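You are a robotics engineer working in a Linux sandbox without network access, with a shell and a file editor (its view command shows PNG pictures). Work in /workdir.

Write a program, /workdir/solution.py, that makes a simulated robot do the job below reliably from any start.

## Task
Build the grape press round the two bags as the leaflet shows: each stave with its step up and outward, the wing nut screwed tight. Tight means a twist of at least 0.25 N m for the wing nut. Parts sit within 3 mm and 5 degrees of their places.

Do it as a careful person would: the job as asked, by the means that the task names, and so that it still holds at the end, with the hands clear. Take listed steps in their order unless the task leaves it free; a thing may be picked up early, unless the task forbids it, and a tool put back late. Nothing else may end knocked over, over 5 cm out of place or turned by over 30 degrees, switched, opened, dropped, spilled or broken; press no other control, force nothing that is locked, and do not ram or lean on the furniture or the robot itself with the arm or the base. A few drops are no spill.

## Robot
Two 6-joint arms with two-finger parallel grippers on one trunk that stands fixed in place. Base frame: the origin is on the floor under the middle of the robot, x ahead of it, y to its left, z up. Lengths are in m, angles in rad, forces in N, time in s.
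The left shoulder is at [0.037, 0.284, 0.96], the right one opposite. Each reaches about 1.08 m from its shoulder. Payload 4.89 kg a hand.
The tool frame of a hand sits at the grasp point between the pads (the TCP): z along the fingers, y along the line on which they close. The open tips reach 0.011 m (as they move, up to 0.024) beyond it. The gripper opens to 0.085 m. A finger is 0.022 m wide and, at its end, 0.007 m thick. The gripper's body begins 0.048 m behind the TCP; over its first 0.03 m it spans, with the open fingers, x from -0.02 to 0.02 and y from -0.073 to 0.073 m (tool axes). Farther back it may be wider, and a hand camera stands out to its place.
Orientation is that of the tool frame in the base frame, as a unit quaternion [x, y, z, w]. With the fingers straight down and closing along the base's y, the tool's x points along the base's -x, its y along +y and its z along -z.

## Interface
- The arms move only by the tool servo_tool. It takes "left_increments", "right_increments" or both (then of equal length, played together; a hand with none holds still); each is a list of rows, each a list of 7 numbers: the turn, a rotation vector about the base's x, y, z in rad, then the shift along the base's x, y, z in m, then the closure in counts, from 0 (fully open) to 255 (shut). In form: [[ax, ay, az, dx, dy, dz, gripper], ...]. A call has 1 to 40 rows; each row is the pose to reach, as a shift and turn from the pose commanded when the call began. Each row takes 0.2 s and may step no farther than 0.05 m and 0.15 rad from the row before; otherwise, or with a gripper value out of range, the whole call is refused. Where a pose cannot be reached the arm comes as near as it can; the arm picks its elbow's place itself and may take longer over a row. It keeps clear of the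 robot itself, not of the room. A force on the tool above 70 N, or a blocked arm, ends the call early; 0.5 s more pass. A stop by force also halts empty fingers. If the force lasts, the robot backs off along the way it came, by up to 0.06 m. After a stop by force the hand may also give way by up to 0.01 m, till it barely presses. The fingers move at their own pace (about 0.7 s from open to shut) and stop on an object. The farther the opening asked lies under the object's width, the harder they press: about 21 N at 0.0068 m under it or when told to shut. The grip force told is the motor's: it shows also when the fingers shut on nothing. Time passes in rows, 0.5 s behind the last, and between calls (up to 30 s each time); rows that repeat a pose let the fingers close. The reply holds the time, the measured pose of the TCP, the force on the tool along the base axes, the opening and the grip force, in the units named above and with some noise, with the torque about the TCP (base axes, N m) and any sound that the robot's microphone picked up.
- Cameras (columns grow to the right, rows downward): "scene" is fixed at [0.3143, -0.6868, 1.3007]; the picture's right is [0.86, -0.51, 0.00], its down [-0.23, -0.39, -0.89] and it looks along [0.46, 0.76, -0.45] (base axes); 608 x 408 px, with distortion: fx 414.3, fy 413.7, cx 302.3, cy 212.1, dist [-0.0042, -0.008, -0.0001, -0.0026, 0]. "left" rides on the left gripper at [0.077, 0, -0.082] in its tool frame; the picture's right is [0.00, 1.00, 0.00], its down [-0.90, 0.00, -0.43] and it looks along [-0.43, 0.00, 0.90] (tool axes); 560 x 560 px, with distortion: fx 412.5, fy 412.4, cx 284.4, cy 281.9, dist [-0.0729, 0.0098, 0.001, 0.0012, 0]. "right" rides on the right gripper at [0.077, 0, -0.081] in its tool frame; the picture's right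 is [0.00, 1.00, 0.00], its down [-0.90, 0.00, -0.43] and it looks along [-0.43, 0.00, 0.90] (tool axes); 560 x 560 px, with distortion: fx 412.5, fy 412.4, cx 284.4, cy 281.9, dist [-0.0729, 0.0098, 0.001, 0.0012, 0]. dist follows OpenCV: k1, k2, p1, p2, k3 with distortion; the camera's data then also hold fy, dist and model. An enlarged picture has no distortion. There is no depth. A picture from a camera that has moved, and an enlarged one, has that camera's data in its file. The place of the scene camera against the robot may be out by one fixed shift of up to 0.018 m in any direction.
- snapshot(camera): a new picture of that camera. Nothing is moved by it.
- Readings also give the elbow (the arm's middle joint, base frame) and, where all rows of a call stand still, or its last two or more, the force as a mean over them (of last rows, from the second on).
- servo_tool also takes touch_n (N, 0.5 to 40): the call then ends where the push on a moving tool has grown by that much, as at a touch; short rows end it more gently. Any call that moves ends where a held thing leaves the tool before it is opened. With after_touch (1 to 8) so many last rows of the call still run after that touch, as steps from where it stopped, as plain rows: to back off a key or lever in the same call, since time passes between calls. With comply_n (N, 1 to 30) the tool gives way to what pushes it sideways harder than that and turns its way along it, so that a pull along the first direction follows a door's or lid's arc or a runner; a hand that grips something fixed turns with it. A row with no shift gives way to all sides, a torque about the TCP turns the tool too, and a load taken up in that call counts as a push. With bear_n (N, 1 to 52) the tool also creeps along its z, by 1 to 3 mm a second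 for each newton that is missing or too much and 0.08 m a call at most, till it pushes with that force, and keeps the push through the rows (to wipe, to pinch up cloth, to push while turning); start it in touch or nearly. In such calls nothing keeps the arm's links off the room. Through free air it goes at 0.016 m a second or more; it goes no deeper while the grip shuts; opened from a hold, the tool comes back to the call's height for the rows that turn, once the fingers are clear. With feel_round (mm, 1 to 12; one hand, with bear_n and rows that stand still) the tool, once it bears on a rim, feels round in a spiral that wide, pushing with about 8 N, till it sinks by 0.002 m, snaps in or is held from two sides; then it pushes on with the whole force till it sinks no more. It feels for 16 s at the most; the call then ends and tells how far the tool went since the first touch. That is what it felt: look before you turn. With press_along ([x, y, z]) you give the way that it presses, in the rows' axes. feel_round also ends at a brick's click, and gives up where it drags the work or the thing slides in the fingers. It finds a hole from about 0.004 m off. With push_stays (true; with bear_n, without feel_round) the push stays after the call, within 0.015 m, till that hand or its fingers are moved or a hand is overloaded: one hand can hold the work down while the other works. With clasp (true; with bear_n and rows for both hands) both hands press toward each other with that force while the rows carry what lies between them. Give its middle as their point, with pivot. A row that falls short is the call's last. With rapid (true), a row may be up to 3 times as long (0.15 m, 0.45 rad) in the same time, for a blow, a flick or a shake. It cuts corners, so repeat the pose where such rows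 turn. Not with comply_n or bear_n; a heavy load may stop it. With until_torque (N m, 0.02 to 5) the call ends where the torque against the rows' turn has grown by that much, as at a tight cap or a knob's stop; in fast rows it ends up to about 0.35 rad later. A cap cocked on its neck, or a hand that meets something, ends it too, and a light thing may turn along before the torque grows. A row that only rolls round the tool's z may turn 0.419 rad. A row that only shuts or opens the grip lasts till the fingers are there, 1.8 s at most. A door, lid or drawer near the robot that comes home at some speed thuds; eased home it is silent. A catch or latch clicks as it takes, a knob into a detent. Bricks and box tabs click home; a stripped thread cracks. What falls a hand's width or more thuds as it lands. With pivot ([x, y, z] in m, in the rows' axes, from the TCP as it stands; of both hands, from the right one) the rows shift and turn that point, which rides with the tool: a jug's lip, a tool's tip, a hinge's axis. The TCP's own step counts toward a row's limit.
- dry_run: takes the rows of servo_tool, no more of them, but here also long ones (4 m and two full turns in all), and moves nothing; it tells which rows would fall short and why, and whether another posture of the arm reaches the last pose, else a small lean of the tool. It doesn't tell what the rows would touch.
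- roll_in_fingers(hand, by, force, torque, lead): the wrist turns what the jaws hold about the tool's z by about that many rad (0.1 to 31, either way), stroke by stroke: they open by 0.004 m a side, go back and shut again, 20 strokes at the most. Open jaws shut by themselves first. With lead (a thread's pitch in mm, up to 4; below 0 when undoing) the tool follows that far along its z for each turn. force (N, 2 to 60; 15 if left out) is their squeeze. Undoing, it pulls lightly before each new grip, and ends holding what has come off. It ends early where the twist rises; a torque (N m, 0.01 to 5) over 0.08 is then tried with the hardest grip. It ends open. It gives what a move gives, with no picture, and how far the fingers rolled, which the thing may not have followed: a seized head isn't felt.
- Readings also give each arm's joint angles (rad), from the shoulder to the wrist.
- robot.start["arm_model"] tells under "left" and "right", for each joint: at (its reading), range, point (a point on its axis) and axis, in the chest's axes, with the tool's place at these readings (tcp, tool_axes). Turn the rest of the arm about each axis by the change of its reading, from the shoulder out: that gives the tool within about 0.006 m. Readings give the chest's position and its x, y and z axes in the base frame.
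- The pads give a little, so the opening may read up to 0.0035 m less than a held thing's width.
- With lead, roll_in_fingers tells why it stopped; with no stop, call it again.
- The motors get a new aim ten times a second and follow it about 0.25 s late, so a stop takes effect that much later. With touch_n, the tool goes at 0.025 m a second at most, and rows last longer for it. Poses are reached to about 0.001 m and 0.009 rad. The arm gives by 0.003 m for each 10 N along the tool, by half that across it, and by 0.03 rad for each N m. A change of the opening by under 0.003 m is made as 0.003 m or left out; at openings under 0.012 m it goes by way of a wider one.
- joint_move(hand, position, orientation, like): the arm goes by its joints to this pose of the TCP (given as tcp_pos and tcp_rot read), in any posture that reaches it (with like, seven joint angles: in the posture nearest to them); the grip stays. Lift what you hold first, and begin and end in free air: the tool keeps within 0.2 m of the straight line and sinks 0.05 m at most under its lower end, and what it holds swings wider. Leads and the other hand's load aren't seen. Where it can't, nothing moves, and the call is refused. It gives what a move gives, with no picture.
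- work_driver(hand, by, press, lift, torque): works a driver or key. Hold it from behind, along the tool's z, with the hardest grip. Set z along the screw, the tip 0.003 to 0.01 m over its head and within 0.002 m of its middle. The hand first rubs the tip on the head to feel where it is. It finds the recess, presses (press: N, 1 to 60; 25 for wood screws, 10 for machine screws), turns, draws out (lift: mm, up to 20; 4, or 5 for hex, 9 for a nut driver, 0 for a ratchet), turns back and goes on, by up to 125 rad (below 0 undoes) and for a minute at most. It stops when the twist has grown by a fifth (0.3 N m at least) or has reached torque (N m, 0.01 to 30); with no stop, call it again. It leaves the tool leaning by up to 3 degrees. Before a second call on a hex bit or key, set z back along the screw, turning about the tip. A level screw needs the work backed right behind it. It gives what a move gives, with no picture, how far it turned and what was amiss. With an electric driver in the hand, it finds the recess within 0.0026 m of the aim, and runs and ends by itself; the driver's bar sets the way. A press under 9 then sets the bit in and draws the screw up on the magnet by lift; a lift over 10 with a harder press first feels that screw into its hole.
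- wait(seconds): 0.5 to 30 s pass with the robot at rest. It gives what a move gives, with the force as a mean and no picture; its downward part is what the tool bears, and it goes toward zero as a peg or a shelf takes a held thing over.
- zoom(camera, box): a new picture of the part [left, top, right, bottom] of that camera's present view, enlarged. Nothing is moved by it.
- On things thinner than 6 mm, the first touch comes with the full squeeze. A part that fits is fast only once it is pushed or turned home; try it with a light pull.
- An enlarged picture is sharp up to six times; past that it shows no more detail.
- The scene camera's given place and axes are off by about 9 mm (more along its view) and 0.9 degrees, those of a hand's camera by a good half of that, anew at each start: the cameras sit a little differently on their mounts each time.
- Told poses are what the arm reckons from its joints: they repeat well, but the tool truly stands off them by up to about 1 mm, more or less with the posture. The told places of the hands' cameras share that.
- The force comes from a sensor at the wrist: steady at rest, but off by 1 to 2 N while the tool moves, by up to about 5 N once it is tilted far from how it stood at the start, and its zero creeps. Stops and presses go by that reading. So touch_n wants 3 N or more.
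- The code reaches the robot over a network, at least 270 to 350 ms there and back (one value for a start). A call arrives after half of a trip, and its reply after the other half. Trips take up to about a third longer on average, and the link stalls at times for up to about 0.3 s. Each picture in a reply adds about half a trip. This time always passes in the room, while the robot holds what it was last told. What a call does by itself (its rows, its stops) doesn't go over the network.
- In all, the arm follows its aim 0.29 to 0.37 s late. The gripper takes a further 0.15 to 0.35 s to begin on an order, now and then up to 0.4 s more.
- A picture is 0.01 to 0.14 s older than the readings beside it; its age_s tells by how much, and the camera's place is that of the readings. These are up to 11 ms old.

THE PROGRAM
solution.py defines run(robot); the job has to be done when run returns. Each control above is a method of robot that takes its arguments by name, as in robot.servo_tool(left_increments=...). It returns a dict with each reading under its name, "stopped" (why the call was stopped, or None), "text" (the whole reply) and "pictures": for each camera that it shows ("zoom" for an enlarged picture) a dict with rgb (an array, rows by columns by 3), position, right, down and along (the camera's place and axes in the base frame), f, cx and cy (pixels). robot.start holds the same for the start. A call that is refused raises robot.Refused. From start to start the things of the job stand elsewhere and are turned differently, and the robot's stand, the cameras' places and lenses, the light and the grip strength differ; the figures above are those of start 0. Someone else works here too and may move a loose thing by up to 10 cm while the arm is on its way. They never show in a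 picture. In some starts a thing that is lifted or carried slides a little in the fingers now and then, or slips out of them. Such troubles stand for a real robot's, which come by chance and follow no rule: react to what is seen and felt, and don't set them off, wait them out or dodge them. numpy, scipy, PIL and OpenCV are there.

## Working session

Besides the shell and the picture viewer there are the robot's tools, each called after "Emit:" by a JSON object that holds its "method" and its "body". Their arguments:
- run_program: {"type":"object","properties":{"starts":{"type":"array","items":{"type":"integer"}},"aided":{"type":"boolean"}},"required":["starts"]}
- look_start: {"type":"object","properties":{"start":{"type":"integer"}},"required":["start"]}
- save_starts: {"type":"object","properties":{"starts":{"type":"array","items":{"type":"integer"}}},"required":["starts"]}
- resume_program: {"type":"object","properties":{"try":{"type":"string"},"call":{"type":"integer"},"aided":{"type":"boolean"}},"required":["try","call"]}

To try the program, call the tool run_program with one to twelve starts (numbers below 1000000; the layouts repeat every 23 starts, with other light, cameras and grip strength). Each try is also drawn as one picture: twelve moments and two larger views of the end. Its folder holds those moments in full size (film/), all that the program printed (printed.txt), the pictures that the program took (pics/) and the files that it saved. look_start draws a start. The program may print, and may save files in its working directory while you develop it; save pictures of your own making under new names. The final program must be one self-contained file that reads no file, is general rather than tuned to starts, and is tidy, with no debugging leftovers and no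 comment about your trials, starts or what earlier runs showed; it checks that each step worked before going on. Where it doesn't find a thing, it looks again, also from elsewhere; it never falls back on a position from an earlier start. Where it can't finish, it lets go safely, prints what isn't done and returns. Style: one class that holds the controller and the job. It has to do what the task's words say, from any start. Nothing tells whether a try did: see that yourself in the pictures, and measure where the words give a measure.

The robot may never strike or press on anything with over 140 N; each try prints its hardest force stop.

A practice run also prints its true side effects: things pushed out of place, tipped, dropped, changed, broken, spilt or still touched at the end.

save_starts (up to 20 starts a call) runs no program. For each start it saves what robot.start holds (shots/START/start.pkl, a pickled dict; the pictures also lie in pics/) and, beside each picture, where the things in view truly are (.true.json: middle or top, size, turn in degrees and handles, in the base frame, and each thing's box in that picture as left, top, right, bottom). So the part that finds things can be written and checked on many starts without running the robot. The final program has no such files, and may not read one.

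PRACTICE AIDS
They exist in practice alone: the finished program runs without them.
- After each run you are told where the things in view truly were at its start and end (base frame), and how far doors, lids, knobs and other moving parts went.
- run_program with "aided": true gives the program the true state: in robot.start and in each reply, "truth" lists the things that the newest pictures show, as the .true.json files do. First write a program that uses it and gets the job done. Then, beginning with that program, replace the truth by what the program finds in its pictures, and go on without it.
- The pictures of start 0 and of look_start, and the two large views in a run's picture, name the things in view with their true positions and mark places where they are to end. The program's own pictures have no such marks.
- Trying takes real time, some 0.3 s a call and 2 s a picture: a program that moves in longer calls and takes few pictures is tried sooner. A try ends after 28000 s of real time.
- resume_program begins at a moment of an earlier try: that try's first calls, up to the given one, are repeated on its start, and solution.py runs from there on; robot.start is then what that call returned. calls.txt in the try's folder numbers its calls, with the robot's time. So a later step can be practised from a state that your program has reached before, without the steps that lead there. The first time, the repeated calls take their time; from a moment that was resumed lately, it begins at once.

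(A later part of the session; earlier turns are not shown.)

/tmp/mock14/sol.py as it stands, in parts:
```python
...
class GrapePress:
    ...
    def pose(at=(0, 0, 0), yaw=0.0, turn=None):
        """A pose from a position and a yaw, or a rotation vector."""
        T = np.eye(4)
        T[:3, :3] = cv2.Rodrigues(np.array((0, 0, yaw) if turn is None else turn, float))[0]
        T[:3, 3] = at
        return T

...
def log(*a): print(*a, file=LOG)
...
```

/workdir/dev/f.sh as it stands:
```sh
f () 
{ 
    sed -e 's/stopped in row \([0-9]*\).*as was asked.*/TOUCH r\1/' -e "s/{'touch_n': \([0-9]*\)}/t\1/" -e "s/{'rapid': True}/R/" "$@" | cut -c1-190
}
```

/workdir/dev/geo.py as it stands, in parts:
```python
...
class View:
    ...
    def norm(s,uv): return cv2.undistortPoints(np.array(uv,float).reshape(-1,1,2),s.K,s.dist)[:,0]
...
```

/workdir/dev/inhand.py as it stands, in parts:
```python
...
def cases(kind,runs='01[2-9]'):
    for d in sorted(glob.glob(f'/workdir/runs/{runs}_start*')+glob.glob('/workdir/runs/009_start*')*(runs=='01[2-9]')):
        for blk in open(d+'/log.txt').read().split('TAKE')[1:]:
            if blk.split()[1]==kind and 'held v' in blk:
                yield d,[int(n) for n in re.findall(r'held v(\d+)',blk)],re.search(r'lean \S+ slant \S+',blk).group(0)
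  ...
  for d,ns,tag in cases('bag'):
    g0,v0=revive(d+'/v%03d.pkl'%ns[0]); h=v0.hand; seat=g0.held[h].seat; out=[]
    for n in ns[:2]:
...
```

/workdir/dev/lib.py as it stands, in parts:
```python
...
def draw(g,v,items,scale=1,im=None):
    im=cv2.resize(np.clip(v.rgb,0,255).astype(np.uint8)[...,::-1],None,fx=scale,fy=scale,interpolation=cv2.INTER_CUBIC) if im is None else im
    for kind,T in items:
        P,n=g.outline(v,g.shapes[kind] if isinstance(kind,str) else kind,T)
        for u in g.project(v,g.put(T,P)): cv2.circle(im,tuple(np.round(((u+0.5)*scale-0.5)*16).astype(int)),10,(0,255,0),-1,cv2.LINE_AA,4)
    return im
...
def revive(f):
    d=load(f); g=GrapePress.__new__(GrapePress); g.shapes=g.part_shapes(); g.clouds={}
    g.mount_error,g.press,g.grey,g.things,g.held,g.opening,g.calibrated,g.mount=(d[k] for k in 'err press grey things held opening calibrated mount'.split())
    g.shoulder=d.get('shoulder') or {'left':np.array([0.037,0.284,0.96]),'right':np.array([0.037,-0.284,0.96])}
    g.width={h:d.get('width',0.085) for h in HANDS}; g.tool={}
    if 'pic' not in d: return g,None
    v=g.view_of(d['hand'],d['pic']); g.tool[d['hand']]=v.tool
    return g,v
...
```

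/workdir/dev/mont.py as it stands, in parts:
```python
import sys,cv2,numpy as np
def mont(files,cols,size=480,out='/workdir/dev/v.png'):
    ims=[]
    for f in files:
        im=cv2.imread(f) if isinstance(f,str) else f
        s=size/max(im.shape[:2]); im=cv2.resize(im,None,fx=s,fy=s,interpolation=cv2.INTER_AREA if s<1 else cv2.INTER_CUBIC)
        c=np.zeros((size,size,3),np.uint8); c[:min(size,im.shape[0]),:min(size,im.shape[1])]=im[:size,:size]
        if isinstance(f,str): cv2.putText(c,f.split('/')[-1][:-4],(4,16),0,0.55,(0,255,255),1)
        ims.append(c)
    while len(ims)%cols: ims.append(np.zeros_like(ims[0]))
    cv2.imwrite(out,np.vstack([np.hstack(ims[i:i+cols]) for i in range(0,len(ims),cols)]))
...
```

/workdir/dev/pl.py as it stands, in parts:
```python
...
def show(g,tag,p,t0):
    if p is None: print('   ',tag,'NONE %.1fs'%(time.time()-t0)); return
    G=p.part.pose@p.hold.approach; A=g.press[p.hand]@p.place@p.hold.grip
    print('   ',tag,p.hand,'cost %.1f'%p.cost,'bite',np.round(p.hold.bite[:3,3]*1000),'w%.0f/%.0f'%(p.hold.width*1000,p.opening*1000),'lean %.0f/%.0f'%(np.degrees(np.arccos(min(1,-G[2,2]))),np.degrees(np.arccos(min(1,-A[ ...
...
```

```bash
cd /workdir; cat > dev/sm.py <<'EOF'
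# sm.py RUN [all]: one line for each take that was out of the ordinary
import sys,glob,re,numpy as np
def nums(t): return np.array([float(x) for x in re.findall(r'-?\d+\.?\d*',t)])
for d in sorted(glob.glob(f'/workdir/runs/{sys.argv[1]}_start*'),key=lambda d:int(d.split('start')[1])):
    print('==',d.split('/')[-1])
    for blk in open(d+'/log.txt').read().split('TAKE ')[1:]:
        head=blk.split('\n')[0]; kind=head.split()[1]; out=[]; odd=False
        for l in blk.split('\n')[1:]:
            w=l.split()
            if not w: continue
            m=re.search(r'd\[(.*?)\] r\[(.*?)\]',l); D,R=(nums(m.group(1)),nums(m.group(2))) if m else (None,None)
            short=lambda:'d(%s) r(%s)'%(' '.join('%.0f'%x for x in D),' '.join('%.0f'%x for x in R))
            if w[0]=='took':
                if w[1]!='True' or float(w[-1])<0.6: odd=True; out.append('took %s %s %s'%(w[1],short(),w[-1]))
            elif w[0]=='held':
                s=float(w[-1]); b=abs(D).max()>1.8 or abs(R).max()>1.8 or s<0.6
                odd|=b or any(o.startswith('held') for o in out); out.append('held%s %s'%(w[1][1:],(short()+' ')*bool(b)+w[-1]))
            elif w[0]=='seated':
                s=float(w[1]); b=abs(D).max()>1.8 or abs(R).max()>2.5 or s<0.6; odd|=b; out.append('seated %s'%((short()+' ')*bool(b)+w[1]))
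            elif w[0]=='FOUND': odd=True; out.append('FOUND%s %s'%(w[1],''.join(re.findall(r': (\d+)',l))))
            elif w[0] in('TIGHT','NOTE'): odd=True; out.append(l.strip()[:70] if w[0]=='NOTE' else ' '.join(w[:3]))
            elif w[0][0]=='#':
                if 'left the tool' in l: odd=True; out.append('DROP'+w[0])
                elif re.search('thud|crack|click',l): odd=True; out.append(w[0]+re.search('thud|crack|click',l).group(0))
                elif 'stopped' in l and 'as was asked' not in l and 'amount asked' not in l: odd=True; out.append(w[0]+l[l.index('stopped'):][:60])
                elif 'as was asked' in l and 'miss' in l:
                    z=nums(re.search(r'miss \[(.*?)\]',l).group(1))[2]
                    if z>4.5: odd=True; out.append('touch%s+%.0f'%(w[0],z))
        if odd or kind in sys.argv[2:]:
            h=re.sub(' +',' ',head); print(' ',re.sub(r' to d.*','',h).replace('. ',' ').replace('.]',']').replace('cost ','c').replace('lean ','L').replace('slant ','S').replace('bite ',''),'|',', '.join(out))
EOF
python3 dev/sm.py 013
```

```text
== 013_start0
  #18 bag [898 25] left c9.8 [29 24 56] L28 S-0 | took False d(0 -0 0) r(-0 -0 -0) 0.00, FOUND#26 22121112
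  #110 stave [773 397] left c1.7 [-2 -0 94] L4 S0 | DROP#116, FOUND#123 22121111
  #147 stave [774 433] left c2.4 [-2 0 94] L4 S-0 | took False d(-4 -1 -0) r(0 -0 -1) 0.49, FOUND#158 22121111
  #158 stave [775 447] left c1.5 [-2 0 94] L4 S0 | took False d(0 0 0) r(-0 -0 1) 0.92, FOUND#169 22121113
  #169 stave [770 -21] left c1.6 [-2 0 94] L4 S0 | took False d(4 5 -0) r(0 -0 -1) 0.12, FOUND#177 22121111
  #177 stave [775 453] left c1.5 [-2 0 94] L4 S0 | took False d(0 0 0) r(0 -0 0) 0.99, FOUND#188 22121111
  #188 stave [776 460] left c1.5 [-2 0 94] L4 S-0 | took False d(0 0 -0) r(-0 0 1) 0.99, FOUND#199 22121111
  #199 stave [776 468] left c1.5 [-2 0 94] L4 S-0 | took False d(-1 -0 0) r(0 -0 -0) 0.93, FOUND#210 22121111
== 013_start1
  #18 bag [ 832 -105] right c6.7 [ 29 -24 56] L7 S0 | held25 0.90, touch#28+12, held31 0.86, seated 0.97
  #48 stave [ 775 -136] right c1.5 [-2 -0 94] L4 S0 | held55 d(1 0 3) r(0 -1 -0) 0.98, seated 0.99
  #192 hoop [1014 386] left c8.2 [ 0 80 9] L7 S-7 | held199 d(1 0 -2) r(-0 -4 0) 0.95, touch#202+5, seated 0.89
  #216 board [ 777 -422] right c3.3 [20 0 21] L0 S0 | DROP#222, FOUND#229 22121112
  #229 board [ 781 -415] right c3.3 [20 -0 21] L0 S0 | held236 d(0 0 -1) r(0 -3 0) 0.90, held238 0.95
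  #266 nut [875 183] left c1.5 [ 0 0 17] L4 S0 | held273 0.88, TIGHT False -0.11, seated d(-0 -0 -0) r(-0 0 -0) 0.45
== 013_start2
  #18 bag [ 854 -389] right c6.4 [ 29 -24 56] L7 S0 | DROP#24, FOUND#31 22121112
  #43 bag [980 24] right c9.1 [29 24 56] L23 S-0 | held50 0.81, touch#53+10, held56 0.77, seated 0.97
  #133 stave [775 343] left c1.6 [-2 0 94] L4 S0 | held140 d(-0 -0 2) r(0 -0 -0) 0.96, seated 1.00
  #205 hoop [929 440] left c2.5 [-0 80 9] L0 S-0 | took False d(1 -1 -0) r(0 0 0) 0.86, FOUND#216 22121112
  #264 nut [698 296] left c1.3 [ 0 -0 17] L0 S-0 | DROP#270, FOUND#277 22121112
  #277 nut [700 301] left c1.3 [ 0 0 17] L0 S-0 | held284 0.85, TIGHT False -0.14, seated d(0 0 0) r(-0 0 -1) 0.42
== 013_start3
  #18 bag [821 -22] left c6.3 [ 29 -24 56] L7 S-0 | took False d(0 0 0) r(-0 0 0) 0.00, FOUND#26 22121112
  #194 hoop [964 491] left c4.8 [ 0 -83 9] L18 S0 | held201 d(-2 -0 3) r(-0 1 -0) 0.94, seated 0.86
  #243 nut [889 240] left c2.8 [-0 0 17] L10 S0 | held250 0.96, TIGHT False -0.27, seated d(0 1 0) r(-0 -0 2) 0.59
== 013_start4
  #18 bag [ 907 -165] right c6.9 [ 29 -24 56] L7 S0 | held25 d(-2 -1 0) r(-0 4 -1) 0.75, touch#28+11, held31 0.77, touch#34+10, held37 0.88, touch#40+20, held43 d(-0 -0 -0) r(-0 2 -1) 0.88, touch#46+18, held49 d(-0 -0 -1) r(-0 3 -0) 0.87, seated d(-0 -2 0) r(-0 0 0) 0.93
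  #114 stave [772 365] left c1.5 [-2 -0 94] L4 S-0 | held121 d(1 0 2) r(0 -2 -0) 0.89, seated 0.97
  #174 stave [ 721 -146] left c1.7 [-2 -0 94] L4 S-0 | held181 0.96, touch#184+21, held187 0.93, seated 0.94
  #228 board [853 -4] right c5.1 [ 24 -18 21] L10 S-0 | DROP#234, took False d(-0 -0 -0) r(-0 -0 -0) 0.96, FOUND#241 22121113
  #241 board [861 -15] right c5.0 [ 24 -18 21] L10 S-0 | took False d(0 0 0) r(-0 -0 -0) 0.00, FOUND#249 22121114
  #261 board [ 672 -245] right c3.3 [20 -0 21] L4 S0 | held268 d(0 -1 2) r(0 -2 0) 0.86, seated 0.96
  #285 nut [683 383] left c1.3 [ 0 0 17] L0 S-0 | held292 0.91, TIGHT False -0.03, seated d(-0 -0 0) r(-0 0 -2) 0.43
== 013_start5
  #30 bag [938 26] left c12.0 [29 22 56] L34 S-0 | held37 d(-0 -0 0) r(0 0 -0) 0.37, touch#38+141, touch#40+165, touch#41+132, held43 d(-0 -0 0) r(0 0 -0) 0.38, touch#44+138, touch#46+164, touch#47+133, held49 d(-0 -0 0) r(0 0 -0) 0.37, touch#50+138, touch#52+163, touch#53+133, held55 d(-0 -0 0) r(0 0 -0) 0.29, touch#56+132, touch#58+148, held61 d(2 -0 4) r(0 -2 -1) 0.45, touch#64+27, held67 d(-0 0 1) r(0 -1 -0) 0.48, touch#70+24, held73 d(-0 0 1) r(0 -1 -0) 0.45, touch#76+26, held79 d(-0 0 0) r(0 -1 -0) 0.56, touch#82+24, held86 0.63, touch#88+14, touch#89+21, touch#90+13, held92 0.64, touch#94+12, touch#95+19, held98 0.64, touch#100+12, touch#101+18, held104 0.67, touch#106+10, touch#107+17, held110 0.60, touch#112+8, touch#113+14, held116 0.60, touch#118+6, touch#119+12, held122 d(2 -0 -3) r(-0 -14 2) 0.86
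  #126 bag [701 -71] right c6.5 [29 22 56] L7 S0 | #127stopped in row 3 (left hand): the arm was blocked (arm near , #127stopped in row 3 (left hand): the arm was blocked (arm near , took False d(2 2 -0) r(-0 0 -2) 0.60, FOUND#138 22121112
  #294 hoop [849 427] left c2.1 [ 0 80 9] L0 S-0 | held301 d(3 0 -3) r(-0 -3 -0) 0.83, touch#304+5, seated 0.86
  #342 nut [653 191] left c1.8 [ 0 0 17] L0 S0 | held349 0.80, TIGHT False -0.2, seated d(0 -1 0) r(-0 -0 -0) 0.32
== 013_start6
  #78 stave [ 832 -367] right c2.2 [-2 0 94] L4 S-0 | held85 d(0 0 2) r(-0 -0 -0) 0.99, seated 0.93
  #126 stave [751 231] left c1.6 [-2 0 94] L4 S0 | held133 d(0 0 3) r(0 -1 0) 0.97, seated 0.96
  #234 nut [664 178] right c1.5 [ 0 -0 17] L4 S-0 | held241 0.89, TIGHT False -0.18, seated d(0 -0 0) r(-0 0 -3) 0.54
== 013_start8
  #53 stave [832 -94] right c1.5 [-2 0 94] L4 S0 | held60 d(1 -0 2) r(0 -1 0) 0.99, seated 0.99
  #209 board [ 925 -263] right c4.1 [20 0 21] L4 S-0 | held216 d(-1 -0 4) r(-0 3 0) 0.93, seated 0.86
  #245 nut [702 244] left c1.3 [ 0 0 17] L0 S-0 | held252 0.80, TIGHT False 0.04, seated d(0 0 -0) r(-0 0 -0) 0.45
== 013_start9
  #138 stave [ 771 -171] right c2.6 [-2 0 94] L4 S0 | held145 0.88, touch#148+5, seated 0.95
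  #234 nut [680 125] left c1.4 [ 0 0 17] L4 S-0 | held241 0.79, TIGHT False -0.1, seated d(0 -1 -0) r(-0 0 -2) 0.32
== 013_start10
  #197 hoop [950 236] left c2.5 [ 0 80 9] L0 S-0 | held204 d(1 -0 -3) r(-0 -2 -0) 0.92, touch#207+5, seated 0.90
  #245 nut [719 380] left c1.4 [-0 -0 17] L0 S0 | held252 0.86, TIGHT False -0.21, seated d(0 0 0) r(-0 0 -3) 0.48
== 013_start12
  #30 bag [ 830 -457] right c6.2 [ 29 -22 56] L7 S0 | DROP#36, FOUND#43 22121112
  #43 bag [ 838 -451] right c6.2 [ 29 -22 56] L7 S0 | took False d(0 0 0) r(0 0 0) 0.00, FOUND#51 22121112
  #51 bag [ 873 -353] right c6.3 [ 29 -22 56] L7 S-0 | held58 d(-0 -0 0) r(0 -2 -0) 0.85, seated 0.92
  #87 stave [ 682 -111] right c2.3 [-2 0 94] L4 S0 | held94 d(1 0 4) r(0 -1 -0) 0.99, seated 1.00
  #183 stave [ 700 -181] right c1.6 [-2 0 94] L4 S0 | held190 d(-1 0 -2) r(-0 1 0) 0.91, seated 0.99
  #255 nut [672 253] left c1.3 [ 0 0 17] L0 S0 | held262 d(-1 0 2) r(1 1 -2) 0.79, TIGHT False -0.15, seated d(0 -0 -0) r(-0 0 -0) 0.34
== 013_start14
  #30 bag [ 759 -110] left c23.7 [29 22 56] L15 S14 | took False d(-1 0 -0) r(-0 0 -0) 0.98, FOUND#40 22121111
  #40 bag [ 760 -110] left c23.7 [29 22 56] L15 S14 | took False d(-0 -0 -0) r(0 0 1) 0.86, FOUND#51 21121111
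  #51 bag [ 762 -108] left c23.7 [29 22 56] L15 S14 | took False d(0 0 -0) r(-0 0 0) 0.86, FOUND#62 22121110
  #62 bag [ 763 -108] left c24.1 [29 22 56] L15 S14 | took False d(-0 0 0) r(0 0 1) 0.82, FOUND#73 22121112
  #73 bag [ 763 -108] left c25.2 [29 22 56] L15 S14 | took False d(-1 0 -0) r(0 0 0) 0.91, FOUND#84 2112119
  #84 bag [ 764 -107] left c8.5 [ 29 -24 56] L23 S-0 | touch#87+25, took False d(0 -0 -0) r(0 0 1) 0.95, FOUND#94 22121112
```

```bash
cd /workdir; . dev/f.sh; f runs/013_start0/log.txt | sed -n '/TAKE #110/,/TAKE #177/p' | grep -v "press v" | cut -c1-170; echo; grep -h -B3 "left the tool" runs/013_start*/log.txt | grep "left the tool" | cut -c1-250
```

```text
TAKE #110 stave [773. 397.] left cost 1.7 bite [-2. -0. 94.] lean 4 slant 0 to d[30.5 52.8 34. ] r[ 0.  0. 60.]
  #111 243.7s l R z169.1 miss [ 0.2 -0.4 -0.1] [-0.5  0.1  0.2] F [ 0.4  0.4 -0.1] T [-6.  7.  1.] w26.0 
  #113 247.5s l t6 z116.8 miss [ 0.1 -0.5  0.1] [ 0.3 -0.3 -0.1] F [0.2 0.3 0.6] T [-4.  4.  0.] w26.0 
  #114 249.4s l  z116.8  F [0.5 0.1 0.8] T [-2.  8.  1.] w6.0 
  #115 251.2s l  z147.1 miss [-0.3 -0.1  0.3] [ 0. -0. -0.] F [ 0.   0.4 -0.6] T [-6.  1. -2.] w6.0 
  took True moved d[-0.1  0.1  0. ] r[-0.   0.  -0.1] support 0.99
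  #116 253.2s l R z305.2 miss [-43.4 177.8  -0.6] [ 0.4  0.1 24.8] F [0.1 0.1 0.6] T [-2.  2. -1.] w0.0 stopped in row 5 (left hand): the held thing left the tool; the co
  #117 255.6s l  z305.3 miss [-0.1 -0.1  0.1] [-0.1 -0.1 -0.1] F [0.5 0.2 0.6] T [-2.  8.  0.] w84.8 
  #118 258.2s l R z390.1 miss [0.2 0.  0.1] [ 0.2  0.  -0.1] F [ 0.2  0.2 -0.3] T [-1.  4. -1.] w84.8 
  #118 258.2s r R z389.9 miss [-0.2  0.1 -0.1] [ 0.  -0.1  0.1] F [0.7 0.1 0. ] T [-1.  6.  1.] w84.8 
  #121 261.6s l R z390.1 miss [-0.6  1.   0.1] [ 0.  -0.   0.5] F [ 0.3  0.2 -0.2] T [-3.  7.  0.] w84.8 
  #121 261.6s r R z389.9 miss [ 0.1 -0.8 -0.1] [ 0.   0.1 -0.3] F [0.4 0.2 1.3] T [ 0.  3. -1.] w84.8 
FOUND #123 {'rack': 2, 'board': 2, 'block': 1, 'bag': 2, 'hoop': 1, 'nut': 1, 'stave': 11}
TAKE #123 stave [776. 468.] left cost 2.2 bite [-2.  0. 94.] lean 4 slant 0 to d[30.5 52.8 34. ] r[ 0.  0. 60.]
  #124 267.0s l R z155.6 miss [ 0.4  0.8 -0.2] [-0.1 -0.1 -0.3] F [ 0.6 -0.1  0.5] T [ 3. 10.  0.] w18.4 
  #124 267.0s r R z360.0 miss [0.2 0.3 0. ] [ 0.1 -0.   0.2] F [0.  0.7 0.3] T [-8. -3.  0.] w84.8 
  #126 270.2s l t6 z116.8 miss [-0.  -0.4  0.1] [-0.1 -0.1 -0.1] F [0.  0.4 0.2] T [-4.  2.  0.] w18.4 
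  #127 271.8s l  z116.6  F [0.5 1.  0.2] T [-14.   8.  -1.] w6.0 
  #128 273.6s l  z146.0 miss [-0.3  0.  -0.6] [ 0.   0.1 -0. ] F [ 0.9  0.3 -0.6] T [-2. 13. -1.] w6.0 
  took True moved d[ 0.5  0.2 -0. ] r[-0.   0.  -0.1] support 0.94
  #129 277.6s l R z306.6 miss [0.4 0.8 1. ] [ 0.1 -0.4 -0.3] F [ 0.6  0.  -0.3] T [-1.  9.  0.] w6.0 
  held v130 d[-0.7 -0.2  0.8] r[ 0.  -0.1  0.3] origin [-0.8 -0.1  0.8] support 0.89
  #131 285.9s l t6 z169.8 miss [-0.6 -0.9 -0.1] [-0.   0.3 -0. ] F [ 0.5  0.2 -0.8] T [-2.  8. -1.] w6.0 
  #133 289.4s l t8 z144.5 miss [ 0.5 -0.8  1.1] [0.4 0.1 0.3] F [0.2 0.  2.9] T [ 1. 10.  0.] w6.0 
  #134 292.1s l  z188.6 miss [-0.1  0.2 -0.9] [-0. -0.  0.] F [ 0.3  0.3 -0.3] T [-5.  5.  0.] w12.8 
  seated 0.99 d[-0.1  0.   0.2] r[-0.3  0.1  0.7]
TAKE #135 stave [778. 504.] left cost 1.6 bite [-2.  0. 94.] lean 4 slant 0 to d[ 0. 61. 34.] r[ 0.  0. 90.]
  #136 295.9s l R z169.0 miss [-0.4  0.2 -0.2] [-0.1 -0.  -0.1] F [ 0.   0.7 -0.3] T [-9.  1. -1.] w26.0 
  #138 299.7s l t6 z117.3 miss [0.4 0.2 0.6] [-0.1 -0.   0.1] F [ 0.4 -0.3 -0.1] T [4. 8. 1.] w26.0 
  #139 301.5s l  z117.2  F [0.1 0.2 0.5] T [-3.  3.  0.] w6.0 
  #140 303.3s l  z147.0 miss [-0.3  0.3 -0.2] [-0.  0.  0.] F [ 1.   0.2 -0.8] T [-3. 15.  0.] w6.0 
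  took True moved d[ 0.4 -0.   0. ] r[-0.  -0.  -0.1] support 0.99
  #141 306.7s l R z306.3 miss [ 0.1 -0.4  0.1] [-0.3  0.1 -0.2] F [ 0.5  0.9 -0.4] T [-14.   8.  -2.] w6.0 
  held v142 d[-0.2 -0.3  0.2] r[-0.  -0.2  0.1] origin [-0.5 -0.3  0.3] support 0.97
  #143 314.0s l t6 z169.9 miss [ 0.5  0.1 -0. ] [ 0.  -0.3 -0. ] F [ 0.7  0.5 -0.1] T [-7. 11.  1.] w6.0 
  #145 317.3s l t8 z145.3 miss [-0.4  0.3  1.9] [0.4 0.2 0. ] F [-0.7  0.5  3.5] T [-8.  4.  0.] w6.0 
  #146 320.4s l  z188.0 miss [-0.3  0.2 -2.3] [-0.   0.1  0. ] F [ 0.4  0.8 -0.1] T [-13.   6.  -2.] w12.8 
  seated 0.94 d[0.2 0.4 0.1] r[-0.2  0.1  0.6]
TAKE #147 stave [774. 433.] left cost 2.4 bite [-2.  0. 94.] lean 4 slant -0 to d[-30.5  52.8  34. ] r[  0.   0. 120.]
  #148 324.0s l R z169.7 miss [-0.3  0.1  0.5] [-0.2 -0.2 -0.3] F [-0.3  1.  -0.4] T [-15.  -2.   2.] w26.0 
  #150 327.7s l t6 z117.4 miss [-0.4  0.1  0.7] [0.  0.4 0.2] F [-0.4 -0.5  0.9] T [-13.  -5.   0.] w26.4 
  #151 333.8s l  z118.5  F [-0.3 -0.3  2.5] T [-19.  -6.  -1.] w18.4 
  #152 336.4s l  z162.0 miss [ 0.4  0.2 -1.5] [ 0. -0.  0.] F [-0.1  0.4 -0.9] T [-4.  0. -2.] w26.4 
  took False moved d[-4.  -0.6 -0. ] r[ 0. -0. -1.] support 0.49
  #153 339.6s l R z389.6 miss [ 0.  -0.4 -0.4] [0.  0.1 0. ] F [ 0.3  0.3 -1. ] T [-5.  7. -1.] w85.2 
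  #153 339.6s r R z389.6 miss [ 0.   0.  -0.4] [-0.2  0.1 -0.3] F [-0.2 -0.3  0.3] T [ 4. -5.  1.] w84.8 
  #156 343.0s l R z390.3 miss [-0.2  0.1  0.3] [ 0.1 -0.2  0. ] F [-0.4  0.   0.2] T [ 1. -6.  1.] w85.2 
  #156 343.0s r R z390.5 miss [-0.1  0.1  0.5] [ 0.  -0.3  0.2] F [0.4 0.5 0. ] T [-7.  3. -2.] w84.8 
FOUND #158 {'rack': 2, 'board': 2, 'block': 1, 'bag': 2, 'hoop': 1, 'nut': 1, 'stave': 11}
TAKE #158 stave [775. 447.] left cost 1.5 bite [-2.  0. 94.] lean 4 slant 0 to d[-30.5  52.8  34. ] r[  0.   0. 120.]
  #159 348.2s l R z156.0 miss [-0.3  0.6  0.3] [-0. -0.  0.] F [-0.1  0.3  0.3] T [-5.  2.  0.] w26.4 
  #159 348.2s r R z359.8 miss [-0.2  0.  -0.2] [-0.1  0.2 -0.2] F [ 0.2 -0.4  0.9] T [ 6.  2. -2.] w84.8 
  #161 351.5s l t6 z116.7 miss [0.3 0.  0. ] [-0.  -0.  -0.3] F [ 0.6 -1.   0.8] T [ 6. 10.  2.] w26.4 
  #162 357.6s l  z116.4  F [ 1.1 -0.2  0.8] T [-12.  19.   1.] w18.8 
  #163 360.0s l  z161.4 miss [ 0.2  0.1 -0. ] [ 0.5 -0.2  0. ] F [ 0.5  0.7 -0.5] T [-10.   9.  -2.] w26.0 
  took False moved d[0. 0. 0.] r[-0.  -0.   0.8] support 0.92
  #164 362.9s l R z390.0 miss [-0.3  0.1  0. ] [-0.2  0.1  0.1] F [ 0.2  0.3 -0.4] T [-4.  5.  0.] w85.2 
  #164 362.9s r R z389.8 miss [ 0.   0.  -0.2] [ 0.  -0.  -0.1] F [ 0.8 -0.5 -0.5] T [ 7.  8. -4.] w84.8 
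  #167 366.4s l R z389.9 miss [-0.2  0.4 -0.1] [0.2 0.1 0.1] F [ 0.4  0.2 -1. ] T [-3.  5.  1.] w85.2 
  #167 366.4s r R z390.2 miss [-0.1  0.4  0.2] [ 0.  -0.1 -0.1] F [0.3 0.  0. ] T [ 0.  1. -3.] w84.8 
FOUND #169 {'rack': 2, 'board': 2, 'block': 1, 'bag': 2, 'hoop': 1, 'nut': 1, 'stave': 13}
TAKE #169 stave [770. -21.] left cost 1.6 bite [-2.  0. 94.] lean 4 slant 0 to d[-30.5  52.8  34. ] r[  0.   0. 120.]
  #170 373.2s l R z155.8 miss [-0.3  0.4  0.1] [ 0.1 -0.2  0.1] F [0.4 0.9 0.4] T [-12.   8.  -2.] w26.4 
  #170 373.2s r R z360.2 miss [ 0.3 -0.2  0.2] [ 0.  -0.2  0.3] F [0.4 0.4 0.6] T [-4.  2. -1.] w84.8 
  took False moved d[ 3.5  5.4 -0. ] r[ 0.  -0.  -0.8] support 0.12
  #172 376.5s l R z390.3 miss [-0.7  0.4  0.3] [-0.2  0.1  0.1] F [ 0.   0.5 -0.5] T [-7.  1. -1.] w84.8 
  #172 376.5s r R z389.5 miss [-0.7  0.1 -0.5] [ 0.3  0.2 -0.2] F [ 0.7 -0.1  0.3] T [ 0.  8. -2.] w84.8 
  #175 379.9s l R z389.9 miss [ 0.1  1.  -0.1] [-0.1  0.  -0.2] F [ 0.3 -0.1 -0.1] T [3. 5. 0.] w84.8 
  #175 379.9s r R z390.6 miss [-0.2  0.1  0.6] [-0.2 -0.1 -0.2] F [ 0.7 -0.3 -0.3] T [ 5.  6. -1.] w84.8 
FOUND #177 {'rack': 2, 'board': 2, 'block': 1, 'bag': 2, 'hoop': 1, 'nut': 1, 'stave': 11}
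TAKE #177 stave [775. 453.] left cost 1.5 bite [-2.  0. 94.] lean 4 slant 0 to d[-30.5  52.8  34. ] r[  0.   0. 120.]

  #116 253.2s l {'rapid': True} z305.2 miss [-43.4 177.8  -0.6] [ 0.4  0.1 24.8] F [0.1 0.1 0.6] T [-2.  2. -1.] w0.0 stopped in row 5 (left hand): the held thing left the tool; the commanded pose is now the measured one
  #222 510.0s r {'rapid': True} z225.4 miss [   3.4 -452.    -1.9] [  0.2  -0.3 -79.7] F [-0.8  0.8  0.2] T [-12. -11.   1.] w8.3 stopped in row 5 (right hand): the held thing left the tool; the commanded pose is now the measured one
  #36 71.4s r {'rapid': True} z263.8 miss [  99.6 -492.3    0.5] [   1.4    1.5 -120.8] F [-0.9 -0.6  1. ] T [  8. -13.  -1.] w0.0 stopped in row 6 (right hand): the held thing left the tool; the commanded pose is now the measured one
  #24 42.7s r {'rapid': True} z262.4 miss [  68.6 -384.5    0.1] [ 0.1  0.1 60.8] F [-0.1 -0.2 -0.4] T [ 5. -1. -1.] w0.0 stopped in row 6 (right hand): the held thing left the tool; the commanded pose is now the measured one heard: thud
  #270 596.8s l {'rapid': True} z187.2 miss [-92.4 246.1 -44.9] [ 0.1 -0.1 27.8] F [-0.2  0.2 -0.7] T [-3. -4. -1.] w0.0 stopped in row 4 (left hand): the held thing left the tool; the commanded pose is now the measured one
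  #234 548.6s r  z74.6 miss [0.3 0.4 0.5] [ 0.  0. -0.] F [ 0.2 -0.4 -0.5] T [6. 3. 2.] w0.0 stopped in row 4 (right hand): the held thing left the tool; the commanded pose is now the measured one
```

View /workdir/runs/013_start0/film.png

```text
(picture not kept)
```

```bash
cd /workdir/dev; cat mont.py; cat > show.py <<'EOF'
# show.py RUN_START n [n...] : the program's views side by side, with what it believes outlined
from lib import *
d='/workdir/runs/'+sys.argv[1].replace('_','_start'); ims=[]
for n in sys.argv[2:]:
    plain=n.endswith('p'); n=int(n.rstrip('p')); g,v=revive(d+'/v%03d.pkl'%n); held=g.held[v.hand]
    items=[(t.kind,t.pose) for t in g.things if not (held and t is held.part) and norm(t.pose[:2,3]-v.tool[:2,3])<0.3]
    if held: items.append((held.part.kind,v.tool@held.seat))
    im=draw(g,v,[] if plain else items); cv2.putText(im,str(n),(5,20),0,0.7,(255,255,255),2); ims.append(im)
while len(ims)%2 and len(ims)>3: ims.append(ims[0]*0)
k=len(ims) if len(ims)<=3 else len(ims)//2
cv2.imwrite('/workdir/dev/v.png',np.vstack([np.hstack(ims[i:i+k]) for i in range(0,len(ims),k)]))
EOF
rm -f v.png; python3 show.py 013_0 119p 122p 125p 137p 149p 160p; ls ../runs/013_start0/v1[12]*
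```

```text
import sys,cv2,numpy as np
def mont(files,cols,size=480,out='/workdir/dev/v.png'):
    ims=[]
    for f in files:
        im=cv2.imread(f) if isinstance(f,str) else f
        s=size/max(im.shape[:2]); im=cv2.resize(im,None,fx=s,fy=s,interpolation=cv2.INTER_AREA if s<1 else cv2.INTER_CUBIC)
        c=np.zeros((size,size,3),np.uint8); c[:min(size,im.shape[0]),:min(size,im.shape[1])]=im[:size,:size]
        if isinstance(f,str): cv2.putText(c,f.split('/')[-1][:-4],(4,16),0,0.55,(0,255,255),1)
        ims.append(c)
    while len(ims)%cols: ims.append(np.zeros_like(ims[0]))
    cv2.imwrite(out,np.vstack([np.hstack(ims[i:i+cols]) for i in range(0,len(ims),cols)]))
if __name__=='__main__':
    mont(sys.argv[3:],int(sys.argv[1]),int(sys.argv[2]))
../runs/013_start0/v110.pkl
../runs/013_start0/v112.pkl
../runs/013_start0/v119.pkl
../runs/013_start0/v120.pkl
../runs/013_start0/v122.pkl
../runs/013_start0/v123.pkl
../runs/013_start0/v125.pkl
```

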